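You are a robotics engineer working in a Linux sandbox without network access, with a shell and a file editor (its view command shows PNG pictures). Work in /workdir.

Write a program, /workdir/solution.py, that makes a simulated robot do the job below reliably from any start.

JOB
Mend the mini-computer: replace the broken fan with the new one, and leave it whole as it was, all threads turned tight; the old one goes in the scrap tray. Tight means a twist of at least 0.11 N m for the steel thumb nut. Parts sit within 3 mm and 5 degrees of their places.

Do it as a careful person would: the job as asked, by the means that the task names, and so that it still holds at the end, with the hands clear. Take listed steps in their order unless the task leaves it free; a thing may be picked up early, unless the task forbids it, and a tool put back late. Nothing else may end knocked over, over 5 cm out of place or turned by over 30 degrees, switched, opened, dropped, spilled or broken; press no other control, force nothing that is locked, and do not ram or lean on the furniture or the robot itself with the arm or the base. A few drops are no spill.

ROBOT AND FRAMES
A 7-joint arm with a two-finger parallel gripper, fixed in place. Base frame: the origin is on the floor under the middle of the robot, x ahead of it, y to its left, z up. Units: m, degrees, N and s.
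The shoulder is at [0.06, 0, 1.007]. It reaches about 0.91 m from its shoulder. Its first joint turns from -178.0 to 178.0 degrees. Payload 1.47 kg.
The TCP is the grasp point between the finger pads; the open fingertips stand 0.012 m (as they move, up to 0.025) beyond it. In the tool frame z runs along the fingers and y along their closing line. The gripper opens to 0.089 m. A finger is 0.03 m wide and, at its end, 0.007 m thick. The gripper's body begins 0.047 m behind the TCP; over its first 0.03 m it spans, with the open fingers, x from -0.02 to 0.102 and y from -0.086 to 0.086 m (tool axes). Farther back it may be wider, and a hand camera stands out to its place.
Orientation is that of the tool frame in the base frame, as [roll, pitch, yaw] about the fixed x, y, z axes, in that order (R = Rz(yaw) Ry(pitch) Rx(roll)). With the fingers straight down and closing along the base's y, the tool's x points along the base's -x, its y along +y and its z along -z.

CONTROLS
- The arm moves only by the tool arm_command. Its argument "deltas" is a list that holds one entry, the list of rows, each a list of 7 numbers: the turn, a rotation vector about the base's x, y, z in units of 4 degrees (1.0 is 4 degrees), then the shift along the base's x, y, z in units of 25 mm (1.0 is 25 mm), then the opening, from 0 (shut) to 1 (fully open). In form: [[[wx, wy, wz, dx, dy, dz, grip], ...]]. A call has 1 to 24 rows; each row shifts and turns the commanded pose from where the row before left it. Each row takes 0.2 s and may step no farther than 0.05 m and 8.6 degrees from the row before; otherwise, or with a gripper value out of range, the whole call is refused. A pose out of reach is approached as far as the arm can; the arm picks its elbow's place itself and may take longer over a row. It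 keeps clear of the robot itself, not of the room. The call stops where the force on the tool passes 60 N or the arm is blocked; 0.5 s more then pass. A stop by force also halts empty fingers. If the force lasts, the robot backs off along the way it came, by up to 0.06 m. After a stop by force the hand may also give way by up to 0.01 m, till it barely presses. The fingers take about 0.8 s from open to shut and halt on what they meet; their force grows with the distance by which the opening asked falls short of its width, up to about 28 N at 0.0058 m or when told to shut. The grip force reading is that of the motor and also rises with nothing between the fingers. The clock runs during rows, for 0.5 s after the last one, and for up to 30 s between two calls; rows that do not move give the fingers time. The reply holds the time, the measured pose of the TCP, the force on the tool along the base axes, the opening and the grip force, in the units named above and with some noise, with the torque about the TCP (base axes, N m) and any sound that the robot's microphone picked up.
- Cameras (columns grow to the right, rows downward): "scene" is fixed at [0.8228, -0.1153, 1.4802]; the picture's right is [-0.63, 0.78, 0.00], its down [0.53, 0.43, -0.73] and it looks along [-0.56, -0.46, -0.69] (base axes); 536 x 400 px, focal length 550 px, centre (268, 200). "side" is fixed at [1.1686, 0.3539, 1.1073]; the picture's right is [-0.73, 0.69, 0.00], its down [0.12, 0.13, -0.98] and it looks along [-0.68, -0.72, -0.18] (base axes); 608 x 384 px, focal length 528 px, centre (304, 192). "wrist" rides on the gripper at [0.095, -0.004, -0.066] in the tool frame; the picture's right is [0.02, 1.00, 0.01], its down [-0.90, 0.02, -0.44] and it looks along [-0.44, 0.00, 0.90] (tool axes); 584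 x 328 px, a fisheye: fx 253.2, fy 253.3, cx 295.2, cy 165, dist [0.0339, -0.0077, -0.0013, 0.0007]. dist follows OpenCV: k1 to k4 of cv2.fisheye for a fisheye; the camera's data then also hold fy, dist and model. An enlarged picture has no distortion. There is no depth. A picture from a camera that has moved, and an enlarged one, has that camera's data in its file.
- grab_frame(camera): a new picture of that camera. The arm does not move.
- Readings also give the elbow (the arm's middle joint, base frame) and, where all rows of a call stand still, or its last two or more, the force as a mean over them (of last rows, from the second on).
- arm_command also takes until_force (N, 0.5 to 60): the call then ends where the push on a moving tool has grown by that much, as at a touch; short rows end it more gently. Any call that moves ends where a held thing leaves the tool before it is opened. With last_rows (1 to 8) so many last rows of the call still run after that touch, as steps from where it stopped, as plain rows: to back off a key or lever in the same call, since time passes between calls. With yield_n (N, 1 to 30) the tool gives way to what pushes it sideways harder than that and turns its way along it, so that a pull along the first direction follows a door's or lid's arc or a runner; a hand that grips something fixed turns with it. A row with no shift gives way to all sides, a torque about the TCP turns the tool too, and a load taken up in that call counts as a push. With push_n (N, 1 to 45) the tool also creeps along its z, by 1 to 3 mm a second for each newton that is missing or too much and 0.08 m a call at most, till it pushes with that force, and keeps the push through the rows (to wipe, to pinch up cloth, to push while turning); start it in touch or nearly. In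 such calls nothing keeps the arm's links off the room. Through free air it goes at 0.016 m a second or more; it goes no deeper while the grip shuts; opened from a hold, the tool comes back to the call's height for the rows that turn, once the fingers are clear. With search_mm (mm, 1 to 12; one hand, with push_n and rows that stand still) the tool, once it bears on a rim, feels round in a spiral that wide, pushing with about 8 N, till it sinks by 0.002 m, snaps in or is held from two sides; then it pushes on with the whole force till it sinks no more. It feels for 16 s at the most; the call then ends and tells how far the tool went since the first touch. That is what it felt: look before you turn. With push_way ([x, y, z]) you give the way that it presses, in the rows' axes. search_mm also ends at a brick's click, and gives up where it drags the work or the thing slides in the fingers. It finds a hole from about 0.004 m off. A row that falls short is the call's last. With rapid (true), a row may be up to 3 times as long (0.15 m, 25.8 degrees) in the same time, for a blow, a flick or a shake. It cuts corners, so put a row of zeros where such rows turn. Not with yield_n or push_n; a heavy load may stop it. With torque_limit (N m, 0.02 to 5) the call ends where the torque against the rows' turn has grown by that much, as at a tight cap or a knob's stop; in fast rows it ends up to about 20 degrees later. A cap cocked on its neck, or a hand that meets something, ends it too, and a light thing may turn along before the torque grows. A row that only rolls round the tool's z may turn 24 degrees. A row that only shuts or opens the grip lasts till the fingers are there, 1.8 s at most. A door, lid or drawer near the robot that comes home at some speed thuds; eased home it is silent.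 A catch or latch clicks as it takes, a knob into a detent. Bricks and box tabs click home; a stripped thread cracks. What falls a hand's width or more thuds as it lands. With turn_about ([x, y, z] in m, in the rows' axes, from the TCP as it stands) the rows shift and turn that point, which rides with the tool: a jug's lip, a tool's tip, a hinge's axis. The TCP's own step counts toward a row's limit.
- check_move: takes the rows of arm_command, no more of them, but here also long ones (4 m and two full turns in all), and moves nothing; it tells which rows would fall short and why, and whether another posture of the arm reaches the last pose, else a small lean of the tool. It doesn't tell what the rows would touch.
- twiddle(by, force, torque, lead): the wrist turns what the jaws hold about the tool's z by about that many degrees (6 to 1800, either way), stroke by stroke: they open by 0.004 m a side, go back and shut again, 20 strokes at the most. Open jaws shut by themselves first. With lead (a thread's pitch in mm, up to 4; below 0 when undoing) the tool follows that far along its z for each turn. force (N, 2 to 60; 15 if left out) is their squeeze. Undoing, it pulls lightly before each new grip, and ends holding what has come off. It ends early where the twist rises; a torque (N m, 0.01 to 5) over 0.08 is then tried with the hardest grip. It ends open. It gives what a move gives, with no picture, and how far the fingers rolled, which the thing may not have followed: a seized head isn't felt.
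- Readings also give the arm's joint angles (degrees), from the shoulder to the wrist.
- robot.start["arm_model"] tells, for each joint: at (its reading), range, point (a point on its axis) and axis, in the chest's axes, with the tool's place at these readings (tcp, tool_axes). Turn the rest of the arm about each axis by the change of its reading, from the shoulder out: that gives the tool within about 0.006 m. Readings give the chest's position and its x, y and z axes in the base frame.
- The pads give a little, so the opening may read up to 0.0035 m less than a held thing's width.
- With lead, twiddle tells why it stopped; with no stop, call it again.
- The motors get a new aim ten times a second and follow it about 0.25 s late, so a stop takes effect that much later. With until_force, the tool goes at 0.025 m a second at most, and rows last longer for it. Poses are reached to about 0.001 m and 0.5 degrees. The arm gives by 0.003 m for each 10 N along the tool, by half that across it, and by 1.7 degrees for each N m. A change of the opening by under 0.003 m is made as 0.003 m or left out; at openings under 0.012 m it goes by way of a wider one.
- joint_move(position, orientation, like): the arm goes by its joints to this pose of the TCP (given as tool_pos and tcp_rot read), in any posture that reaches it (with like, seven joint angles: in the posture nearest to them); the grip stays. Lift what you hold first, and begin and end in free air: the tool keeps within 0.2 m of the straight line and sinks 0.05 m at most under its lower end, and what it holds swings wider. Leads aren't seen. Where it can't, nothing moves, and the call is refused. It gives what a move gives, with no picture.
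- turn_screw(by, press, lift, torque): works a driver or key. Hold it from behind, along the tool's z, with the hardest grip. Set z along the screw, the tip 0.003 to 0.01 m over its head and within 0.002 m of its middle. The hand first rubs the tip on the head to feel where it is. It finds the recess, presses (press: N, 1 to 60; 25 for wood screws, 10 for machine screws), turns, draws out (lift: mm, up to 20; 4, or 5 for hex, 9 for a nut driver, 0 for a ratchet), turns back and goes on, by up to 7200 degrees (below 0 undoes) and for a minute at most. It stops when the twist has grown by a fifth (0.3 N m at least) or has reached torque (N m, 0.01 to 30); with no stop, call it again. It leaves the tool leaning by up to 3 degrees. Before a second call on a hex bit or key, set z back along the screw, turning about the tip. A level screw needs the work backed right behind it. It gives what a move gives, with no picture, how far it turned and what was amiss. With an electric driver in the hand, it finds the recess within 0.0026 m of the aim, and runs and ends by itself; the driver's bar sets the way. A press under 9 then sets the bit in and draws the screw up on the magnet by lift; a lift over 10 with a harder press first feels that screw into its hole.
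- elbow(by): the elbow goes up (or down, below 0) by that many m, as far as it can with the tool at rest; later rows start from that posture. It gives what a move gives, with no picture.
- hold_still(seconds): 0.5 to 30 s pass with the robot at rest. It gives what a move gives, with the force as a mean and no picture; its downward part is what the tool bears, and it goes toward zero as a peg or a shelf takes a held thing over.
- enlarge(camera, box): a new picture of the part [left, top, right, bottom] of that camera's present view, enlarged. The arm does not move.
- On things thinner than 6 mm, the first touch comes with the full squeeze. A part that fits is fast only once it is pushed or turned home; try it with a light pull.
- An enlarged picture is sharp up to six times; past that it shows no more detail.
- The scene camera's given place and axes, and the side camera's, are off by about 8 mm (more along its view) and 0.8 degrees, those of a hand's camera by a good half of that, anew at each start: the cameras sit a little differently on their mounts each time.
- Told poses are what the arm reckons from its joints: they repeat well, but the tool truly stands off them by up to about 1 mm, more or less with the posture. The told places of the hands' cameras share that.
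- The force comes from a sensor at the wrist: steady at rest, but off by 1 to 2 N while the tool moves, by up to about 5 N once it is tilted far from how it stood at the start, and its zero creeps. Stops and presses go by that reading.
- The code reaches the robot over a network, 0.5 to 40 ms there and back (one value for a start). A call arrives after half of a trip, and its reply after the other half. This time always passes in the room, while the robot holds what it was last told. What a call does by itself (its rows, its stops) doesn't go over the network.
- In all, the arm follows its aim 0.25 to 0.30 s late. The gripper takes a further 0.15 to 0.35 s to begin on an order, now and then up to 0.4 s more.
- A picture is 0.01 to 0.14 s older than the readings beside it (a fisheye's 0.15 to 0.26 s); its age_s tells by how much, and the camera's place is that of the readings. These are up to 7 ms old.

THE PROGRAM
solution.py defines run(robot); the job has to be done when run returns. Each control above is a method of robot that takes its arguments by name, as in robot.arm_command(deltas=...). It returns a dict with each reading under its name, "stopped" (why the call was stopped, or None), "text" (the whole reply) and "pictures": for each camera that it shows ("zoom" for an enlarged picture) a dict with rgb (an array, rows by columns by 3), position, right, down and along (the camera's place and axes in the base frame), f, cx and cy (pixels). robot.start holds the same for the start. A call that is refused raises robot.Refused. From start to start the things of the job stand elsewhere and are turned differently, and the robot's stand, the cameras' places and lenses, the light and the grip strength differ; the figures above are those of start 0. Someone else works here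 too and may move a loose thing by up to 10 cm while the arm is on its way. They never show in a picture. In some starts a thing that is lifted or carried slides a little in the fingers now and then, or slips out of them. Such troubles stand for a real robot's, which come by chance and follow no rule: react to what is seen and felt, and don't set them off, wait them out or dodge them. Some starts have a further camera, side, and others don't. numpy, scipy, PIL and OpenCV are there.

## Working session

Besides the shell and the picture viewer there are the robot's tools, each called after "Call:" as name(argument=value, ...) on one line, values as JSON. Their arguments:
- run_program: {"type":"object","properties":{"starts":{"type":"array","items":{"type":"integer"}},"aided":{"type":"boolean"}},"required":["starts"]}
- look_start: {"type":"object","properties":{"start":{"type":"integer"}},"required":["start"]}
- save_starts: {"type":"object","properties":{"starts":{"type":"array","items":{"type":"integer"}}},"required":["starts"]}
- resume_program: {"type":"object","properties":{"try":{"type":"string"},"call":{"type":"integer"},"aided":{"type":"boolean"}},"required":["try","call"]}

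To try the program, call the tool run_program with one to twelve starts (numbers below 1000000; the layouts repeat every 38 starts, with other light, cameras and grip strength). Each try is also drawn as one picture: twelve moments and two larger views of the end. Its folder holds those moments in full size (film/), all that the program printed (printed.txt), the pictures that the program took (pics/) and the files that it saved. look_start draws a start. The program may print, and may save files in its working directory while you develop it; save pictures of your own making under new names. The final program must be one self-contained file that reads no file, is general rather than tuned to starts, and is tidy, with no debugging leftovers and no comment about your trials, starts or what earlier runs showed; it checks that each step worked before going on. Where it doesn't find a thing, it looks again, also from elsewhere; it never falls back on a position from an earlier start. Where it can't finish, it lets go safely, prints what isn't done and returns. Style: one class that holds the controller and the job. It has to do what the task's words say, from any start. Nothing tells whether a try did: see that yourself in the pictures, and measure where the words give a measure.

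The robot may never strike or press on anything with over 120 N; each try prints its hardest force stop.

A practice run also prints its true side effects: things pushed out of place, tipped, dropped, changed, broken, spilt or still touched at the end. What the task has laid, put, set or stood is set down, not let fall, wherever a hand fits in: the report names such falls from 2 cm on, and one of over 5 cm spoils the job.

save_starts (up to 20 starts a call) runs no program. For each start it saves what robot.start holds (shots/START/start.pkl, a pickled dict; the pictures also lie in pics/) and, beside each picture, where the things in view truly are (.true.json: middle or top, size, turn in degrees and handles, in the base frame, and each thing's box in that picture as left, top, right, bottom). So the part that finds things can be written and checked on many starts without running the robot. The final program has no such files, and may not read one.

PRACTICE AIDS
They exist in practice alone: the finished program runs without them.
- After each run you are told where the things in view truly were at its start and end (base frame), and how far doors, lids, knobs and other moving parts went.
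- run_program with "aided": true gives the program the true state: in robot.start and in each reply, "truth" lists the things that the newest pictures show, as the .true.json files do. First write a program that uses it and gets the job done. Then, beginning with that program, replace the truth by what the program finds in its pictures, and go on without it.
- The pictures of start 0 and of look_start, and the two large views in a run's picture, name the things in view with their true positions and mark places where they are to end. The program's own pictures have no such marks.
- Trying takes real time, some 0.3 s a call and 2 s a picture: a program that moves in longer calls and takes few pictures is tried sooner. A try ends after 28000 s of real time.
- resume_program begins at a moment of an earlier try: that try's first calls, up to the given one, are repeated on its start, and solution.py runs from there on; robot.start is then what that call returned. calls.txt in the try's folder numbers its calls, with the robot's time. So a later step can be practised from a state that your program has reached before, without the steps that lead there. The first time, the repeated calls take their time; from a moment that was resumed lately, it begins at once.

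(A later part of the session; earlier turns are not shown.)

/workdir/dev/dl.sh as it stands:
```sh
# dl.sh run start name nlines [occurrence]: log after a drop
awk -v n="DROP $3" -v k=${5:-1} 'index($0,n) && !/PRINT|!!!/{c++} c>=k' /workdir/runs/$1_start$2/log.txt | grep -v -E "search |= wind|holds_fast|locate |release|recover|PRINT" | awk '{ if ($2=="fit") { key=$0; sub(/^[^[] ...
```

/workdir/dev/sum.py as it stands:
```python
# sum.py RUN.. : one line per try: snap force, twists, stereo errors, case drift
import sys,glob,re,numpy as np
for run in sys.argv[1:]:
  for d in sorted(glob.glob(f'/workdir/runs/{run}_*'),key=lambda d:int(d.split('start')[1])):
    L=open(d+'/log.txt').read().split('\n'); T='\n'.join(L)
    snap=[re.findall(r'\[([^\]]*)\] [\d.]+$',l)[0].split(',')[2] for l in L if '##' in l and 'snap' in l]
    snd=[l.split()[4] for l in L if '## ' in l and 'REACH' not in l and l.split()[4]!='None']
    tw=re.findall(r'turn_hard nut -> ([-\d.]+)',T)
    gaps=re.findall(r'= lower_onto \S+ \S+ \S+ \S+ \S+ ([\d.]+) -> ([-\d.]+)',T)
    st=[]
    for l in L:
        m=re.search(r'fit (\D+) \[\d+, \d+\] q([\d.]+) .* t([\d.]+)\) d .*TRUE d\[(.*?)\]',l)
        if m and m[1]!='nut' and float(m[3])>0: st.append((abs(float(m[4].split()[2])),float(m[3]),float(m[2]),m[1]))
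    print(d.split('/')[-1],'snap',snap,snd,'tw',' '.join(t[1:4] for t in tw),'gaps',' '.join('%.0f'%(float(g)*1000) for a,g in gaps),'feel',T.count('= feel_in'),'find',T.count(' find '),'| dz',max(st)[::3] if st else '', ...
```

Call:
run_program(starts=[28,29,30,32,33,34], aided=true)

```text
start 28: the program ran to its end; ended at 1204 s after 834 calls; force stops 0; side effects: none; picture: runs/032_start28/film.png
truly, at the start (base frame, m): new fan middle [0.329, -0.456, 0.714], turned -165.0 degrees; vented cover middle [0.482, -0.459, 0.773], turned 178.0 degrees; steel thumb nut middle [0.551, -0.407, 0.774], turned 52.0 degrees; steel thumb nut middle [0.413, -0.51, 0.774], turned 106.0 degrees; scrap top [0.23, -0.554, 0.711], turned -157.0 degrees; white plug middle [0.058, -0.472, 0.712], turned -29.0 degrees; scrap tray middle [0.23, -0.554, 0.719], turned -157.0 degrees; black plug middle [0.002, -0.346, 0.712], turned -85.0 degrees
truly, at the end (base frame, m): new fan middle [0.501, -0.457, 0.735], turned -92.0 degrees; vented cover middle [0.482, -0.457, 0.773], turned 178.0 degrees; steel thumb nut middle [0.551, -0.405, 0.773], turned 180.0 degrees; steel thumb nut middle [0.413, -0.508, 0.773], turned -79.0 degrees; broken fan middle [0.229, -0.552, 0.718], turned 113.0 degrees; scrap top [0.23, -0.554, 0.711], turned -157.0 degrees; mini computer middle [0.482, -0.457, 0.738], turned 178.0 degrees; scrap tray middle [0.23, -0.554, 0.719], turned -157.0 degrees; leaflet middle [0.408, -0.819, 0.832], turned -175.0 degrees; white plug middle [0.058, -0.472, 0.712], turned -29.0 degrees
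Done.
t 1203.5 calls 834

start 29: the program ran to its end; ended at 1252 s after 820 calls; force stops 0; side effects: none; picture: runs/032_start29/film.png
truly, at the start (base frame, m): new fan middle [0.154, -0.439, 0.77], turned -34.0 degrees; vented cover middle [0.296, -0.592, 0.837], turned 179.0 degrees; steel thumb nut middle [0.381, -0.525, 0.837], turned 179.0 degrees; steel thumb nut middle [0.21, -0.66, 0.837], turned 179.0 degrees; scrap top [0.082, -0.633, 0.766], turned -13.0 degrees; scrap tray middle [0.082, -0.633, 0.775], turned -13.0 degrees; mini computer middle [0.296, -0.592, 0.797], turned 179.0 degrees; black plug middle [-0.231, -0.427, 0.768], turned -90.0 degrees; white plug middle [-0.252, -0.5, 0.768], turned -57.0 degrees
truly, at the end (base frame, m): new fan middle [0.319, -0.592, 0.794], turned 0.0 degrees; vented cover middle [0.294, -0.591, 0.837], turned 180.0 degrees; steel thumb nut middle [0.38, -0.524, 0.837], turned -126.0 degrees; steel thumb nut middle [0.208, -0.658, 0.837], turned -126.0 degrees; broken fan middle [0.083, -0.631, 0.774], turned 77.0 degrees; scrap top [0.082, -0.634, 0.766], turned -13.0 degrees; mini computer middle [0.294, -0.591, 0.797], turned 179.0 degrees; scrap tray middle [0.082, -0.634, 0.775], turned -13.0 degrees; leaflet middle [0.163, -0.913, 0.904], turned 167.0 degrees
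Disturbed: the cover is no longer where it was
Done.
t 1252.4 calls 820

start 30: the program ran to its end; ended at 1266 s after 862 calls; force stops 0; side effects: none; picture: runs/032_start30/film.png
truly, at the start (base frame, m): new fan middle [0.182, -0.355, 0.795], turned 163.0 degrees; vented cover middle [0.384, -0.557, 0.853], turned 164.0 degrees; steel thumb nut middle [0.468, -0.522, 0.854], turned 164.0 degrees; steel thumb nut middle [0.299, -0.593, 0.855], turned -11.0 degrees; scrap top [0.174, -0.534, 0.793], turned -74.0 degrees; scrap tray middle [0.174, -0.534, 0.802], turned -74.0 degrees; mini computer middle [0.384, -0.557, 0.819], turned 164.0 degrees
truly, at the end (base frame, m): new fan middle [0.405, -0.562, 0.816], turned -106.0 degrees; vented cover middle [0.384, -0.556, 0.853], turned 164.0 degrees; steel thumb nut middle [0.469, -0.521, 0.854], turned -42.0 degrees; steel thumb nut middle [0.3, -0.591, 0.854], turned 64.0 degrees; broken fan middle [0.173, -0.532, 0.8], turned 107.0 degrees; scrap top [0.174, -0.534, 0.793], turned -74.0 degrees; mini computer middle [0.385, -0.556, 0.819], turned 164.0 degrees; scrap tray middle [0.174, -0.534, 0.802], turned -74.0 degrees; leaflet middle [0.544, -0.615, 0.861], turned 175.0 degrees
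Disturbed: DROP nut
Done.
t 1266.4 calls 862

start 32: the program ran to its end; ended at 1422 s after 959 calls; force stops 0; side effects: none; picture: runs/032_start32/film.png
truly, at the start (base frame, m): new fan middle [0.479, -0.048, 0.833], turned -99.0 degrees; vented cover middle [0.594, -0.156, 0.9], turned -152.0 degrees; steel thumb nut middle [0.631, -0.07, 0.9], turned -152.0 degrees; steel thumb nut middle [0.556, -0.242, 0.9], turned -152.0 degrees; scrap top [0.33, -0.319, 0.829], turned -17.0 degrees
truly, at the end (base frame, m): new fan middle [0.611, -0.143, 0.857], turned -63.0 degrees; vented cover middle [0.592, -0.154, 0.9], turned -153.0 degrees; steel thumb nut middle [0.63, -0.068, 0.9], turned 69.0 degrees; steel thumb nut middle [0.554, -0.239, 0.9], turned 67.0 degrees; broken fan middle [0.327, -0.319, 0.837], turned 163.0 degrees; scrap top [0.33, -0.319, 0.829], turned -17.0 degrees; mini computer middle [0.592, -0.153, 0.86], turned -153.0 degrees; leaflet middle [0.797, -0.292, 0.962], turned -141.0 degrees; scrap tray middle [0.33, -0.319, 0.838], turned -17.0 degrees
Disturbed: DROP nut
Done.
t 1422.3 calls 959

start 33: the program ran to its end; ended at 1205 s after 810 calls; force stops 0; side effects: none; picture: runs/032_start33/film.png
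truly, at the start (base frame, m): new fan middle [0.168, -0.338, 0.68], turned 27.0 degrees; vented cover middle [0.393, -0.433, 0.737], turned -172.0 degrees; steel thumb nut middle [0.456, -0.366, 0.737], turned -172.0 degrees; steel thumb nut middle [0.329, -0.5, 0.738], turned -28.0 degrees; scrap top [0.215, -0.493, 0.677], turned 150.0 degrees; mini computer middle [0.393, -0.433, 0.703], turned -172.0 degrees; scrap tray middle [0.215, -0.493, 0.685], turned 150.0 degrees; leaflet middle [0.349, -0.745, 0.801], turned -179.0 degrees
truly, at the end (base frame, m): new fan middle [0.414, -0.428, 0.7], turned 98.0 degrees; vented cover middle [0.392, -0.432, 0.737], turned -172.0 degrees; steel thumb nut middle [0.455, -0.365, 0.737], turned 25.0 degrees; steel thumb nut middle [0.329, -0.499, 0.737], turned -37.0 degrees; broken fan middle [0.213, -0.491, 0.684], turned 150.0 degrees; scrap top [0.215, -0.493, 0.677], turned 150.0 degrees; mini computer middle [0.392, -0.432, 0.703], turned -172.0 degrees; scrap tray middle [0.215, -0.493, 0.685], turned 150.0 degrees; leaflet middle [0.349, -0.745, 0.801], turned -179.0 degrees; white plug middle [-0.023, -0.442, 0.678], turned -28.0 degrees
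Done.
t 1205.0 calls 810

start 34: the program ran to its end; ended at 2216 s after 1648 calls; force stops 0; side effects: none; picture: runs/032_start34/film.png
truly, at the start (base frame, m): new fan middle [0.129, -0.344, 0.749], turned -151.0 degrees; vented cover middle [0.345, -0.422, 0.807], turned -178.0 degrees; steel thumb nut middle [0.42, -0.358, 0.807], turned -178.0 degrees; steel thumb nut middle [0.27, -0.487, 0.807], turned -178.0 degrees; scrap top [0.107, -0.496, 0.746], turned 167.0 degrees; mini computer middle [0.345, -0.422, 0.772], turned -178.0 degrees; scrap tray middle [0.107, -0.496, 0.754], turned 167.0 degrees
truly, at the end (base frame, m): new fan middle [0.365, -0.418, 0.77], turned -87.0 degrees; vented cover middle [0.343, -0.419, 0.807], turned -177.0 degrees; steel thumb nut middle [-0.082, 0.195, 0.055], turned 87.0 degrees; steel thumb nut middle [0.297, -0.273, 0.751], turned -11.0 degrees; broken fan middle [0.107, -0.494, 0.753], turned 77.0 degrees; scrap top [0.107, -0.496, 0.746], turned 167.0 degrees; mini computer middle [0.342, -0.419, 0.772], turned -178.0 degrees
Disturbed: stopped in row 6: the held thing left the tool; the commanded pose is now the measured one
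Disturbed: something lies where the nut was to go
Disturbed: DROP nut
Disturbed: the nut is no longer where it was
Disturbed: the nut is not to be seen
Disturbed: the nut is no longer where it was
Disturbed: the nut is no longer where it was
Disturbed: the nut is no longer where it was
Disturbed: the nut is not to be seen
Disturbed: the nut is no longer where it was
Not done: tightening the nuts, and all that comes after it.
t 2216.2 calls 1648
```

```bash
cd /workdir && python dev/sum.py 032 | cut -c1-170; sh dev/dl.sh 032 30 nut 9; echo; sh dev/dl.sh 032 32 nut 8; grep -c tip_up runs/032_*/log.txt; grep -B4 "no longer" runs/032_start29/log.txt runs/030_start9/log.txt | grep -E "fit|!!!" | sed -E 's/ +/ /g; s/\) d \[[^]]*\]/)/' | cut -c18-160
```

```text
032_start28 snap [' 26.4'] ['pop', 'snap'] tw .19 .17 .16 .16 gaps -1 -0 0 0 0 -0 1 0 3 4 feel 0 find 1 | dz (0.5, 'new fan') t 1.7 q (0.82, 'clamp')
032_start29 snap [' 8.2'] ['pop', 'snap'] tw .26 .26 gaps -1 -1 0 0 1 4 -0 -0 4 4 feel 1 find 1 | dz (1.5, 'cover') t 2.7 q (0.71, 'clamp')
032_start30 snap [' 30.1'] ['pop', 'snap'] tw .23 .26 gaps -1 1 0 0 -0 0 -0 -5 0 4 2 feel 0 find 2 | dz (0.9, 'broken fan') t 1.8 q (0.8, 'clamp')
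032_start32 snap [' 8.8'] ['pop', 'snap', 'thud'] tw .20 .20 gaps -1 -1 0 -0 0 -1 0 -0 6 5 feel 0 find 2 | dz (1.5, 'cover') t 0.9 q (0.72, 'clamp')
032_start33 snap [' 15.8'] ['pop', 'snap'] tw .24 .22 gaps -1 -1 -0 -1 -0 -1 1 -0 3 4 feel 0 find 1 | dz (1.0, 'clamp') t 3.4 q (0.79, 'clamp')
032_start34 snap [' 24.8'] ['pop', 'snap', 'thud', 'thud'] tw  gaps 3 -1 -0 -0 0 -1 1 -0 feel 0 find 11 | dz (1.4, 'broken fan') t 1.3 q (0.77, 'clamp')
 272.0 DROP nut 5 8 (442.6 -441.1 893.7 y6.4 t0.3)
 272.0 !!! put_aside ('DROP nut')
 277.1 remove_nut nut 
 282.0 fit cover [182] q0.95 n367 (383.7 -557.0 842.0 y-15.7) TRUE d[0.3 0. -0.] dy -0.3 tilt 0
 284.6 fit cover [182, 185] q0.96 n724 (384.0 -557.2 842.4 y-15.7 t0.2) TRUE d[-0. 0.2 -0.4] dy -0.3 tilt 0
 284.6 find nut 
 292.7 fit nut [192] q0.88 n104 (404.1 -422.5 788.2 y118.7) TRUE d[-0.1 0.5 -3.2] dy 0.3 tilt 90
 292.7 put_aside nut 
 298.1 fit nut [196] q0.82 n112 (403.8 -422.3 788.2 y118.7) TRUE d[0.2 0.3 -3.2] dy 0.3 tilt 90

 987.0 DROP nut 2 13 (577.2 -1.7 938.7 y29.6 t0.2)
 987.0 !!! start_nut ('DROP nut')
 998.3 fit cover [702] q0.97 n389 (591.6 -154.7 886.6 y27.9) TRUE d[0.4 -0.3 0.4] dy 0.1 tilt 0
1000.8 fit cover [702, 705] q0.97 n754 (591.6 -154.7 886.4 y27.8 t0.3) TRUE d[0.4 -0.3 0.6] dy 0.2 tilt 0
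1000.8 find nut 
1007.9 fit nut [711] q0.91 n113 (573.5 3.3 824.6 y0.0) TRUE d[-0.5 -0.3 0.4] dy -131.0 tilt 0
1007.9 start_nut nut 
1007.9 pick nut (629.6 -69.4 889.9 y101.1) 
runs/032_start28/log.txt:0
runs/032_start29/log.txt:0
runs/032_start30/log.txt:2
runs/032_start32/log.txt:0
runs/032_start33/log.txt:0
runs/032_start34/log.txt:2
log.txt- 829.9 fit cover [563] q0.07 n17 (529.2 -487.7 761.4 y-0.1 t0.0) TRUE d[ -7.2 -92.3 -0.4] dyaw -0.9 tilt 0
log.txt- 829.9 fit cover [563] q0.96 n159 (521.4 -581.4 761.4 y-0.7 t0.0) TRUE d[ 0.6 1.4 -0.4] dyaw -0.3 tilt 0
log.txt: 829.9 !!! seize InterruptedError('the cover is no longer where it was')
og.txt- 885.4 fit cover [606] q0.09 n20 (707.6 -56.4 776.0 y55.1 t0.0) TRUE d[ 65.4 -65.6 -0. ] dyaw -0.1 tilt 0
og.txt- 885.4 fit cover [606] q0.98 n145 (773.3 -123.2 776.0 y55.2 t0.0) TRUE d[-0.3 1.2 -0. ] dyaw -0.2 tilt 0
og.txt: 885.4 !!! seize InterruptedError('the cover is no longer where it was')
```

```bash
cd /workdir && sed -i 's/awk -v n="DROP $3"/awk -v n="${PAT:-DROP} $3"/' dev/dl.sh; grep -B3 -m1 "held thing left" runs/032_start34/log.txt | sed -E 's/ +/ /g'| cut -c1-200; PAT="thing left the" sh dev/dl.sh 032 34 tool 22; echo;  sh dev/dl.sh 032 34 nut 14
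```

```text
 295.3 put_aside nut 
 295.3 = parking_place cover -> (565.5 -411.3 741.6 y2.2 t0.0) corr [ 2.6 -4.02 -2.45 0.64 0.57 -0.03]
 295.3 = parking_place nut (565.5 -411.3 743.1 y2.2 t89.9) -> (413.5 -275.3 741.6 y2.2 t0.0) corr [ 2.6 -4.02 -2.45 0.64 0.57 -0.03]
 296.3 ## 190 arm_command None stopped in row 6: the held thing left the tool; the commanded pose is now the measured one [0.414, -0.2959, 0.8451] [0.3, -0.1, 0.4] 0.0
 296.3 ## 190 arm_command None stopped in row 6: the held thing left the tool; the commanded pose is now the measured one [0.414, -0.2959, 0.8451] [0.3, -0.1, 0.4] 0
 298.0 !!! put_aside ('stopped in row 6: the held thing left the tool; the commanded pose is now the measured one')
 303.2 remove_nut nut 
 308.4 fit cover [197] q0.96 n369 (339.6 -421.5 795.0 y3.7) TRUE d[4.4 0.5 -0.] dy 0.3 tilt 0
 310.9 fit cover [197, 200] q0.94 n719 (339.3 -421.6 794.4 y3.7 t0.2) TRUE d[4.7 0.6 0.6] dy 0.3 tilt 0
 310.9 find nut 
 319.8 fit nut [207] q0.80 n98 (410.9 -303.1 741.6 y0.0) TRUE d[3.1 -2.9 0.4] dy 7.0 tilt 0
 319.8 put_aside nut 
 323.0 fit nut [211] q0.80 n97 (411.1 -303.2 741.6 y0.0) TRUE d[2.9 -2.8 0.4] dy 7.0 tilt 0
 323.0 remove_nut nut 
 327.6 fit cover [215] q0.95 n380 (339.3 -421.1 795.0 y3.7) TRUE d[4.7 0.1 -0.] dy 0.3 tilt 0
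 330.1 fit cover [215, 218] q0.82 n643 (339.7 -421.2 795.0 y3.6 t0.4) TRUE d[4.3 0.2 -0.] dy 0.4 tilt 0
 333.9 fit nut [221] q0.93 n113 (267.3 -484.6 797.9 y3.6) TRUE d[2.7 -2.4 0.1] dy -179.6 tilt 0
 333.9 centre_on nut 1 
 343.5 = settle (267.3 -484.6 845.4 y5.2) F[0.08 -0.19 0.61]
 346.8 = settle (267.3 -484.6 829.4 y5.2) F[-0.08 -0.1 0.52]
 355.7 = settle (267.3 -484.6 829.4 y-174.8) F[0. -0.14 0.49]
 356.7 fit nut [232, 239] q0.25 n66 (268.0 -485.1 798.7 y3.6) TRUE d[2. -1.9 -0.7] dy -179.6 tilt 0
 356.7 unscrew nut 
 358.7 = settle (267.3 -484.6 829.4 y-174.8) F[-0.05 -0.07 0.47]
 360.3 = close_on nut tool (267.3 -485.9 829.5 y-174.8 t0.2) F[0.01 -2.25 0.46] w17.6
 374.6 = settle (267.3 -484.6 829.9 y-174.8) F[-0.1 0.08 0.43]

 979.9 DROP nut 14 16 (411.1 -358.8 847.5 y62.9 t9.1)
 979.9 !!! start_nut ('DROP nut')
 990.8 fit cover [693] q0.96 n369 (338.3 -419.6 795.0 y2.6) TRUE d[4.7 0.6 -0.] dy 0.4 tilt 0
 993.4 fit cover [693, 696] q0.96 n733 (338.3 -419.7 794.6 y2.5 t0.3) TRUE d[4.7 0.7 0.4] dy 0.5 tilt 0
 993.4 find nut 
1002.8 fit nut [703] q0.67 n90 (713.6 -405.6 741.6 y3.5) TRUE d[-416.6 132.6 0.4] dy -14.5 tilt 0
1009.3 fit nut [708] q0.62 n83 (182.3 -213.1 741.6 y25.2) TRUE d[114.7 -59.9 0.4] dy -36.2 tilt 0
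1015.5 fit nut [712] q0.26 n35 (696.9 -235.5 741.6 y21.1) TRUE d[-399.9 -37.5 0.4] dy -32.1 tilt 0
1029.1 fit nut [720] q0.32 n37 (242.3 -603.6 741.6 y100.3) TRUE d[54.7 330.6 0.4] dy -21.3 tilt 0
1033.7 fit nut [723] q0.52 n49 (87.8 -494.6 759.4 y0.0) TRUE d[209.2 221.6 -17.4] dy -11.0 tilt 0
1036.1 fit nut [726] q0.63 n66 (86.4 -503.3 759.4 y100.3) TRUE d[210.6 230.3 -17.4] dy -21.3 tilt 0
1045.0 fit nut [733] q0.64 n77 (108.8 -505.0 759.4 y0.0) TRUE d[188.2 232. -17.4] dy -11.0 tilt 0
1047.4 fit nut [736] q0.61 n57 (90.3 -501.1 759.4 y0.0) TRUE d[206.7 228.1 -17.4] dy -11.0 tilt 0
1049.9 fit nut [739] q0.60 n56 (85.3 -501.0 759.4 y0.0) TRUE d[211.7 228. -17.4] dy -11.0 tilt 0
```

```bash
cd /workdir && wc -l src/*.py && cat src/geom.py src/scene0.py
```

```text
  296 src/edges.py
  133 src/geom.py
  981 src/job.py
   51 src/scene0.py
  160 src/things.py
 1621 total
"""Replaces the fan of a mini-computer: nuts, cover, clamp and fan come off and go back on."""
from functools import lru_cache
from itertools import product
from types import SimpleNamespace

import cv2
import numpy as np
from scipy import ndimage
from scipy.spatial.transform import Rotation

FULL_OPENING = 0.089
UP = np.array([0.0, 0.0, 1.0])


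# ---------------------------------------------------------------- poses (4 x 4 matrices)

def pose(position=(0, 0, 0), yaw=0.0):
    T = np.eye(4)
    T[:3, :3] = Rotation.from_euler("z", yaw, degrees=True).as_matrix()
    T[:3, 3] = position
    return T


def twist(vector):
    """The pose for a shift (m) and a rotation vector (rad)."""
    T = np.eye(4)
    T[:3, :3] = cv2.Rodrigues(np.array(vector[3:6], float))[0]
    T[:3, 3] = vector[:3]
    return T


def turned(axis, degrees):
    return twist([0, 0, 0, *(np.radians(degrees) * np.asarray(axis, float))])


def hand_pose(position, yaw, lean=0.0):
    """Fingers down, the camera's side towards yaw; lean swings the fingertips that way too."""
    return pose(position, yaw) @ turned((0, -1, 0), lean) @ np.diag([1.0, -1.0, -1.0, 1.0])


def shifted(T, shift):
    T = T.copy()
    T[:3, 3] += shift
    return T


def at_height(T, z):
    return shifted(T, UP * (z - T[2, 3]))


def levelled(T, z):
    return pose((*T[:2, 3], z), yaw_of(T))


def apply(T, points):
    return np.asarray(points, float) @ T[:3, :3].T + T[:3, 3]


def inverse(T):
    return np.linalg.inv(T)


def apart(A, B):
    """The level distance between two poses."""
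    return np.linalg.norm((A - B)[:2, 3])


def yaw_of(T):
    return np.degrees(np.arctan2(T[1, 0], T[0, 0]))


def tilt_of(T):
    return np.degrees(np.arccos(np.clip(T[2, 2], -1, 1)))


def rotation_between(A, B):
    """The rotation vector (degrees, base axes) that turns pose A into pose B."""
    return Rotation.from_matrix(B[:3, :3] @ A[:3, :3].T).as_rotvec(degrees=True)


def wrap(angle, period=360.0):
    return (angle + period / 2) % period - period / 2


def beyond(values, limit):
    return values * (np.abs(values) > limit)


def heading(yaw):
    return np.array([np.cos(np.radians(yaw)), np.sin(np.radians(yaw)), 0.0])


def box_corners(half_x, half_y, heights):
    return np.array([[i * half_x, j * half_y, z] for z in heights
                     for i, j in ((1, 1), (-1, 1), (-1, -1), (1, -1))])


def tip_length(opening):
    """How far the fingertips stand beyond the TCP: they swing on 55 mm links."""
    across = 0.0355 - (FULL_OPENING - opening) / 2
    return np.sqrt(0.055 ** 2 - across ** 2) - 0.030


# ---------------------------------------------------------------- cameras

def make_view(picture, correction=np.eye(4), blocks=()):
    """A picture with its camera's corrected pose, and the boxes that stand in its way."""
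    told = pose(picture["position"])
    axes = np.array([picture["right"], picture["down"], picture["along"]], float).T
    told[:3, :3] = Rotation.from_matrix(axes).as_matrix()
    return SimpleNamespace(
        rgb=np.ascontiguousarray(picture["rgb"], np.uint8), smooth={},
        T=told @ correction, blocks=list(blocks),
        f=np.array([picture["f"], picture.get("fy", picture["f"])], float),
        centre=np.array([picture["cx"], picture["cy"]], float) - 0.5,
        dist=picture["dist"] if picture.get("model") == "fisheye" else None)


def project(view, points, T=None):
    T = view.T if T is None else T
    q = (np.asarray(points, float) - T[:3, 3]) @ T[:3, :3]
    if view.dist is None:
        return q[..., :2] / np.maximum(q[..., 2:], 1e-4) * view.f + view.centre
    radius = np.maximum(np.linalg.norm(q[..., :2], axis=-1, keepdims=True), 1e-9)
    angle = np.arctan2(radius, q[..., 2:])
    bent = angle * np.polyval([*view.dist[::-1], 1.0], angle ** 2)
    return q[..., :2] / radius * bent * view.f + view.centre


def on_plane(view, pixel, z):
    """Where the ray through a pixel of an undistorted picture meets the height z."""
    ray = view.T[:3, :3] @ np.append((np.asarray(pixel) - view.centre) / view.f, 1.0)
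    return view.T[:3, 3] + ray * (z - view.T[2, 3]) / ray[2]


# ---------------------------------------------------------------- colours

def chroma(rgb):
    """Two colour coordinates that light and shade leave alone: green over red, blue over green."""
    log = np.log(rgb.astype(np.float32) + 8.0)
    return np.stack([log[..., 1] - log[..., 0], log[..., 2] - log[..., 1]], axis=-1)


def largest(mask):
    count, labels, stats, _ = cv2.connectedComponentsWithStats(mask.astype(np.uint8))
    return labels == 1 + np.argmax(stats[1:, 4]) if count > 1 else mask > 0


def mat_colour(rgb):
    """The colour of the green work mat: that of the largest green patch."""
    rgb = cv2.GaussianBlur(rgb, (0, 0), 1.5)
    c = chroma(rgb)
    green = (c[..., 0] > 0.14) & (c[..., 1] < 0.12) & (c[..., 0] - c[..., 1] > 0.2)
    patch = largest(ndimage.binary_opening(green, iterations=3))
    return np.median(rgb[patch], axis=0) if patch.sum() > 500 else None


def mat_mask(rgb, colour):
    own = chroma(colour)
    return np.linalg.norm(chroma(rgb) - own, axis=-1) < 0.45 * np.linalg.norm(own)


def spottiness(rgb):
    """How much each pixel looks like the middle of a spot some five pixels wide."""
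    odd = np.abs(np.log((rgb + 8) / (ndimage.median_filter(rgb, (11, 11, 1)) + 8))).max(axis=2)
    odd = cv2.GaussianBlur(np.minimum(odd, 0.4), (0, 0), 1.3)
    steps = [np.rint(5 * heading(yaw)[:2]).astype(int) for yaw in np.arange(0, 180, 22.5)]
    return odd - np.max([np.roll(odd, step, (0, 1)) + np.roll(odd, -step, (0, 1))
                         for step in steps], axis=0) / 2


def dark_spot(view):
    """The pixel in the middle of the biggest dark thing on the mat."""
    colour = mat_colour(view.rgb)
    if colour is None:
        return None
    rgb = cv2.GaussianBlur(view.rgb, (0, 0), 1.0)
    mat = mat_mask(rgb, colour)
    outline = cv2.findNonZero(largest(ndimage.binary_opening(mat, iterations=2)).astype(np.uint8))
    inside = cv2.fillConvexPoly(np.zeros(mat.shape, np.uint8), cv2.convexHull(outline), 1) > 0
    dark = inside & ~mat & (rgb.max(axis=2) < 0.95 * colour.max())
    dark = ndimage.binary_fill_holes(ndimage.binary_opening(dark, iterations=2))
    depth = ndimage.distance_transform_edt(dark)
    return np.unravel_index(np.argmax(depth), depth.shape)[::-1] if depth.max() > 10 else None
```

```bash
cd /workdir && cat src/edges.py
```

```text
# ---------------------------------------------------------------- edge models
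# A shape has a row for each sample of its edges: point, outward normal, tangent, cue, side and
# rounding. The cue tells how the inside differs from the outside. With side NEAR or FAR the
# sample counts only where the wall under it is turned towards the camera, or away from it.

ANY, BRIGHT, DARK, BLUE, WARM = range(5)
CUES = np.array([[0, 0, 0], [-1, -1, -1], [1, 1, 1], [0, 3, -3], [-3, 3, 0]], np.float32) / 3
NEAR, FAR = 1, -1
POINT, NORMAL, TANGENT, CUE, SIDE, ROUNDING = slice(0, 3), slice(3, 6), slice(6, 9), 9, 10, 11

RESTING = np.array([0.005, 0.005, 0, 0, 0, 5])              # how far a pose may be off, for fit()
ASKEW = np.array([0.005, 0.005, 0.005, 5, 5, 5])
GRIPPED = np.array([0.004, 0.0005, 0.002, 0.3, 3, 0.5])
MOUNT = np.array([0.005, 0.005, 0.005, 0.5, 0.5, 0.5])
REACHES = (0.003, 0.0015, 0.0008, 0.0006)
WIDE_REACHES = (0.006, 0.005, 0.004, *REACHES)
SURE = 0.6                  # the share of a thing's edges that has to be found


def edge(points, normals, z, cue, side=0, rounding=0.0):
    shape = np.zeros((len(points), 12))
    shape[:, :2], shape[:, 2], shape[:, 3:5], shape[:, CUE:] = points, z, normals, (cue, side, rounding)
    shape[:, TANGENT] = np.cross(UP, shape[:, NORMAL])
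    return shape


def inside_out(shape):
    return shape * np.repeat([1, -1, -1, 1], 3)


def moved(shape, T):
    return np.hstack([apply(T, shape[:, POINT]), shape[:, NORMAL] @ T[:3, :3].T,
                      shape[:, TANGENT] @ T[:3, :3].T, shape[:, CUE:]])


def circle(centre, radius, count, *how):
    angles = (np.arange(count) + 0.5) * 2 * np.pi / count
    normals = np.column_stack([np.cos(angles), np.sin(angles)])
    return edge(np.asarray(centre) + radius * normals, normals, *how)


def rectangle(centre, half, corner, step, *how):
    """The four sides of a rectangle, short of its corners."""
    sides = []
    for normal in np.array([[1.0, 0], [0, 1], [-1, 0], [0, -1]]):
        along = np.abs(normal[::-1])
        length = 2 * (along @ half - corner)
        count = max(1, round(length / step))
        spread = ((np.arange(count) + 0.5) / count - 0.5) * length
        points = centre + normal * half + spread[:, None] * along
        sides.append(edge(points, np.tile(normal, (count, 1)), *how))
    return np.vstack(sides)


def hexagon(centre, apothem, *how):
    normals = np.repeat([heading(yaw)[:2] for yaw in range(0, 360, 60)], 5, axis=0)
    along = normals[:, ::-1] * [1, -1] * np.tile(np.linspace(-0.35, 0.35, 5), 6)[:, None]
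    return edge(centre + apothem * (normals + along), normals, *how)


def flanks(radius, heights):
    """The outline of an upright drum's wall, for an eye that lies along x."""
    normals = np.repeat([heading(84)[:2], heading(-84)[:2]], len(heights), axis=0)
    shape = edge(radius * normals, normals, np.tile(heights, 2), ANY)
    shape[:, TANGENT] = UP
    return shape


def block(centre, half):
    """A box, as the map from the cube of side two."""
    return pose(centre) @ np.diag([*half, 1.0])


def hand_blocks(opening):
    """The fingers, their links and the gripper's body, in the tool frame."""
    tip = tip_length(opening)
    blocks = [block((0, 0, -0.09), (0.02, opening / 2 + 0.042, 0.043))]
    for side in (1, -1):
        for thickness, back in ((0.008, 0.0), (0.014, 0.015), (0.026, 0.032)):
            centre = (0, side * (opening + thickness) / 2, (tip - back - 0.05) / 2)
            blocks.append(block(centre, (0.016, thickness / 2, (tip - back + 0.05) / 2)))
    return blocks


def walls(half, height):
    """The four walls of an open box."""
    return [block((*(side * half), height / 2), (*(np.abs(side[::-1]) * half + 1), height / 2))
            for side in np.array([[1, 0], [0, 1], [-1, 0], [0, -1]])]


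def drum(radius, low, high):
    """Six boxes that fill a drum."""
    box = block((0, 0, (low + high) / 2), (*radius * heading(15)[:2], (high - low) / 2))
    return [pose(yaw=yaw) @ box for yaw in range(0, 180, 30)]


def hand_hull(opening, load=()):
    """Points all over the hand and the boxes of its load, in the tool frame."""
    boxes = [*hand_blocks(opening), block((0.065, 0, -0.07), (0.042, 0.028, 0.023)),
             block((0, 0, -0.2), (0.046, 0.046, 0.123)), *load]
    cube = np.mgrid[-1:1:9j, -1:1:9j, -1:1:2j].reshape(3, -1).T
    return np.vstack([apply(box, cube) for box in boxes])


def hidden(eye, points, blocks):
    """Which of the points lie behind one of the boxes."""
    result = np.zeros(len(points), bool)
    for box in blocks:
        to_cube = inverse(box)
        start = apply(to_cube, eye)
        way = apply(to_cube, points) - start + 1e-12
        a, b = (-1 - start) / way, (1 - start) / way
        enter, leave = np.minimum(a, b).max(axis=1), np.maximum(a, b).min(axis=1)
        result |= (enter < leave) & (enter > 0) & (enter < 0.995)
    return result


def colours_at(view, pixels, blur):
    blur = round(max(blur, 0.8), 1)
    if blur not in view.smooth:
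        view.smooth[blur] = cv2.GaussianBlur(view.rgb.astype(np.float32), (0, 0), blur)
    return cv2.remap(view.smooth[blur], pixels.astype(np.float32), None, cv2.INTER_LINEAR,
                     borderMode=cv2.BORDER_REPLICATE)


def in_picture(view, pixels):
    return np.all((pixels > 3) & (pixels < np.array(view.rgb.shape[1::-1]) - 4), axis=-1)


def shows(view, grid):
    """Which points of a grid the view has in sight."""
    behind = hidden(view.T[:3, 3], grid.reshape(-1, 3), view.blocks).reshape(grid.shape[:2])
    return in_picture(view, project(view, grid)) & ~behind


def in_sight(view, thing, T, camera):
    """The edge samples of a thing at pose T that the view can show."""
    shape, own, eye = thing.shape, thing.raised, camera[:3, 3]
    if thing.drums:
        x, y, _ = apply(inverse(T @ thing.axis), eye)
        shape = moved(shape, thing.axis @ pose(yaw=np.degrees(np.arctan2(y, x))))
        own = [thing.axis @ box for box in thing.drums]
    points = apply(T, shape[:, POINT])
    facing = np.sum(shape[:, NORMAL] @ T[:3, :3].T * (eye - points), axis=1)
    keep = (shape[:, SIDE] * facing >= 0) & in_picture(view, project(view, points, camera))
    return shape[keep & ~hidden(eye, points, view.blocks + [T @ box for box in own])]


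def find_edges(view, shape, T, camera, reach):
    """Looks along each sample's normal, as far as reach (m), for the edge in the picture."""
    points = apply(T, shape[:, POINT])
    pixels = project(view, points, camera)
    outward, along = (project(view, apply(T, shape[:, POINT] + 1e-4 * shape[:, way]), camera)
                      - pixels for way in (NORMAL, TANGENT))
    across = along[:, ::-1] * [1, -1] / (np.linalg.norm(along, axis=1, keepdims=True) + 1e-12)
    across *= np.sign(np.sum(across * outward, axis=1, keepdims=True))
    per_metre = view.f[0] / ((points - camera[:3, 3]) @ camera[:3, 2])
    limit = max(2.0, reach * np.median(per_metre))
    steps = np.arange(-np.ceil(limit) - 2, np.ceil(limit) + 3)
    rounded = shape[:, ROUNDING] * per_metre
    line = pixels[:, None] + (rounded[:, None] + steps)[..., None] * across[:, None]
    profile = colours_at(view, line, 0.00015 * np.median(per_metre))
    slope = np.linalg.norm(profile[:, 2:] - profile[:, :-2], axis=2)
    change = np.log((profile[:, 4:] + 8) / (profile[:, :-4] + 8))
    cue = shape[:, CUE].astype(int)
    contrast = np.where((cue == ANY)[:, None], np.abs(change).max(axis=2),
                        np.einsum("nkc,nc->nk", change, CUES[cue]))
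    before, peak, after = slope[:, :-2], slope[:, 1:-1], slope[:, 2:]
    merit = np.sqrt(np.clip(contrast - 0.04, 0, 0.4)) * np.exp(-(steps[2:-2] / limit) ** 2)
    merit *= (peak > before) & (peak >= after)
    best = np.arange(len(shape)), merit.argmax(axis=1)
    bend = np.minimum(before[best] - 2 * peak[best] + after[best], -1e-6)
    offset = steps[2:-2][best[1]] + np.clip(0.5 * (before[best] - after[best]) / bend, -0.5, 0.5)
    found = merit[best] > 0
    return SimpleNamespace(shape=shape[found], across=across[found], limit=limit,
                           pixels=(pixels + offset[:, None] * across)[found],
                           close=np.maximum(0.9, 0.0003 * per_metre + rounded / 4)[found])


def fit(views, thing, T, doubt, reaches=REACHES, scale=0.0, mount=None):
    """Lays a thing's edges on those in the pictures, starting from pose T.

    doubt tells how far T may be off along and about the thing's axes (m, degrees); scale and
    mount tell the same of its size and of the camera's pose. Zero keeps a value as it is.
    The quality is the share of the edges in sight that were found where they belong.
    """
    units = np.array([1, 1, 1, *np.radians([1, 1, 1])])
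    spread = np.array([*(doubt * units), scale, *(np.zeros(6) if mount is None else mount * units)])
    free = np.flatnonzero(spread)
    values = np.zeros(len(free))

    def unpack(values):
        x = np.zeros(13)
        x[free] = values * spread[free]
        return T @ twist(x[:6]), 1 + x[6], twist(x[7:])

    def placed(values):
        where, size, change = unpack(values)
        return where @ np.diag([size, size, 1, 1]), change

    def misses(values, marks):
        where, change = placed(values)
        return np.concatenate([np.sum(m.across * (
            project(view, apply(where, m.shape[:, POINT]), view.T @ change) - m.pixels), axis=1)
            for view, m in marks])

    for reach in reaches:
        where, change = placed(values)
        sights = [(view, in_sight(view, thing, where, view.T @ change)) for view in views]
        marks = [(view, find_edges(view, shape, where, view.T @ change, reach))
                 for view, shape in sights if len(shape)]
        sizes, found = [len(m.shape) for _, m in marks], 0
        if sum(sizes) < 12:
            break
        limit = np.repeat([m.limit for _, m in marks], sizes)
        trust = np.repeat([60 / max(size, 50) for size in sizes], sizes)
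        for share in (0.6, 0.3, 0.2):
            miss = misses(values, marks)
            slopes = np.column_stack([(misses(values + 1e-3 * step, marks) - miss) / 1e-3
                                      for step in np.eye(len(free))])
            weighted = slopes.T * trust / (1 + (miss / (share * limit)) ** 2)
            values = values - np.linalg.solve(weighted @ slopes + np.eye(len(free)),
                                              weighted @ miss + values)
        close = np.concatenate([m.close for _, m in marks])
        found = np.sum(np.abs(misses(values, marks)) < close)
    sought = max(sum(len(shape) for _, shape in sights), 0.25 * len(views) * len(thing.shape))
    where, size, change = unpack(values)
    return SimpleNamespace(T=where, scale=size, mount=change, found=found, quality=found / sought)


def plan_grid(centre, count, cell):
    """Level points around a centre; the first index runs along x, the second along y."""
    x, y = np.mgrid[-count:count + 1, -count:count + 1] * cell
    return np.stack([x, y, 0 * x], axis=-1) + centre


def template(view, thing, T):
    """A thing's edges as they appear on the level of its top face: places and directions."""
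    if thing.drums:
        shape = in_sight(SimpleNamespace(**{**vars(view), "blocks": []}), thing, T, view.T)
    else:
        shape = thing.shape[np.abs(thing.shape[:, 2] - thing.face) < 0.001]
        shape = shape[shape[:, SIDE] != NEAR]
    shape = moved(shape[np.linspace(0, len(shape) - 1, min(len(shape), 150)).astype(int)], T)
    centre = T[:3, 3] + UP * thing.face - view.T[:3, 3]
    rays = shape[:, POINT] - view.T[:3, 3]
    along = shape[:, TANGENT] - rays * shape[:, TANGENT][:, 2:] / rays[:, 2:]
    return (rays * centre[2] / rays[:, 2:] - centre)[:, :2], along, shape[:, CUE].astype(int)


def search(view, thing, T, radius, turns, scales=(1.0,), keep=1):
    """The poses within radius of T, and at its height, at which the view best shows the thing."""
    choices = [(T @ pose(yaw=turn), scale) for turn in turns for scale in scales]
    templates = [template(view, thing, choice @ np.diag([scale, scale, 1, 1]))
                 for choice, scale in choices]
    centre = T[:3, 3] + UP * thing.face
    pixel = np.linalg.norm(centre - view.T[:3, 3]) / view.f[0]
    cell = max(thing.cell, 0.7 * pixel)
    inner = int(radius / cell) + 1
    rim = int(max(np.abs(places).max(initial=0) for places, _, _ in templates) / cell) + 2
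    grid = plan_grid(centre, inner + rim, cell)
    pixels = project(view, grid)
    plan = np.log(colours_at(view, pixels, 0.5 * cell / pixel) + 8)
    gx, gy = (g * in_picture(view, pixels)[..., None] for g in np.gradient(plan, axis=(0, 1)))

    @lru_cache(maxsize=None)
    def response(cue, sector):
        c, s = heading(sector * 22.5)[:2].astype(np.float32)
        across, along = gx * c + gy * s, gy * c - gx * s
        if cue == ANY:
            value = np.abs(across).max(axis=2) - np.abs(along).max(axis=2)
        else:
            value = across @ CUES[cue] - np.abs(along @ CUES[cue])
        value = np.clip((value - 0.01) / 0.05, 0, 1)
        return 0.3 * value + 0.7 * cv2.dilate(value, np.ones((3, 3), np.uint8))

    size = 2 * inner + 1
    best, which = np.zeros((size, size), np.float32), np.zeros((size, size), int)
    for index, (places, along, cues) in enumerate(templates):
        sectors = np.rint(np.degrees(np.arctan2(-along[:, 0], along[:, 1])) / 22.5) % 16
        total = np.zeros_like(best)
        for (i, j), cue, sector in zip(np.rint(places / cell).astype(int) + rim, cues, sectors):
            total += response(cue, sector)[i:i + size, j:j + size]
        total /= max(1, len(cues))
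        which[total > best] = index
        best = np.maximum(best, total)
    results = []
    for _ in range(keep):
        i, j = np.unravel_index(best.argmax(), best.shape)
        choice, scale = choices[which[i, j]]
        results.append(SimpleNamespace(T=shifted(choice, grid[i + rim, j + rim] - centre),
                                       scale=scale, score=best[i, j]))
        best[max(0, i - rim):i + rim, max(0, j - rim):j + rim] = 0
    return results
```

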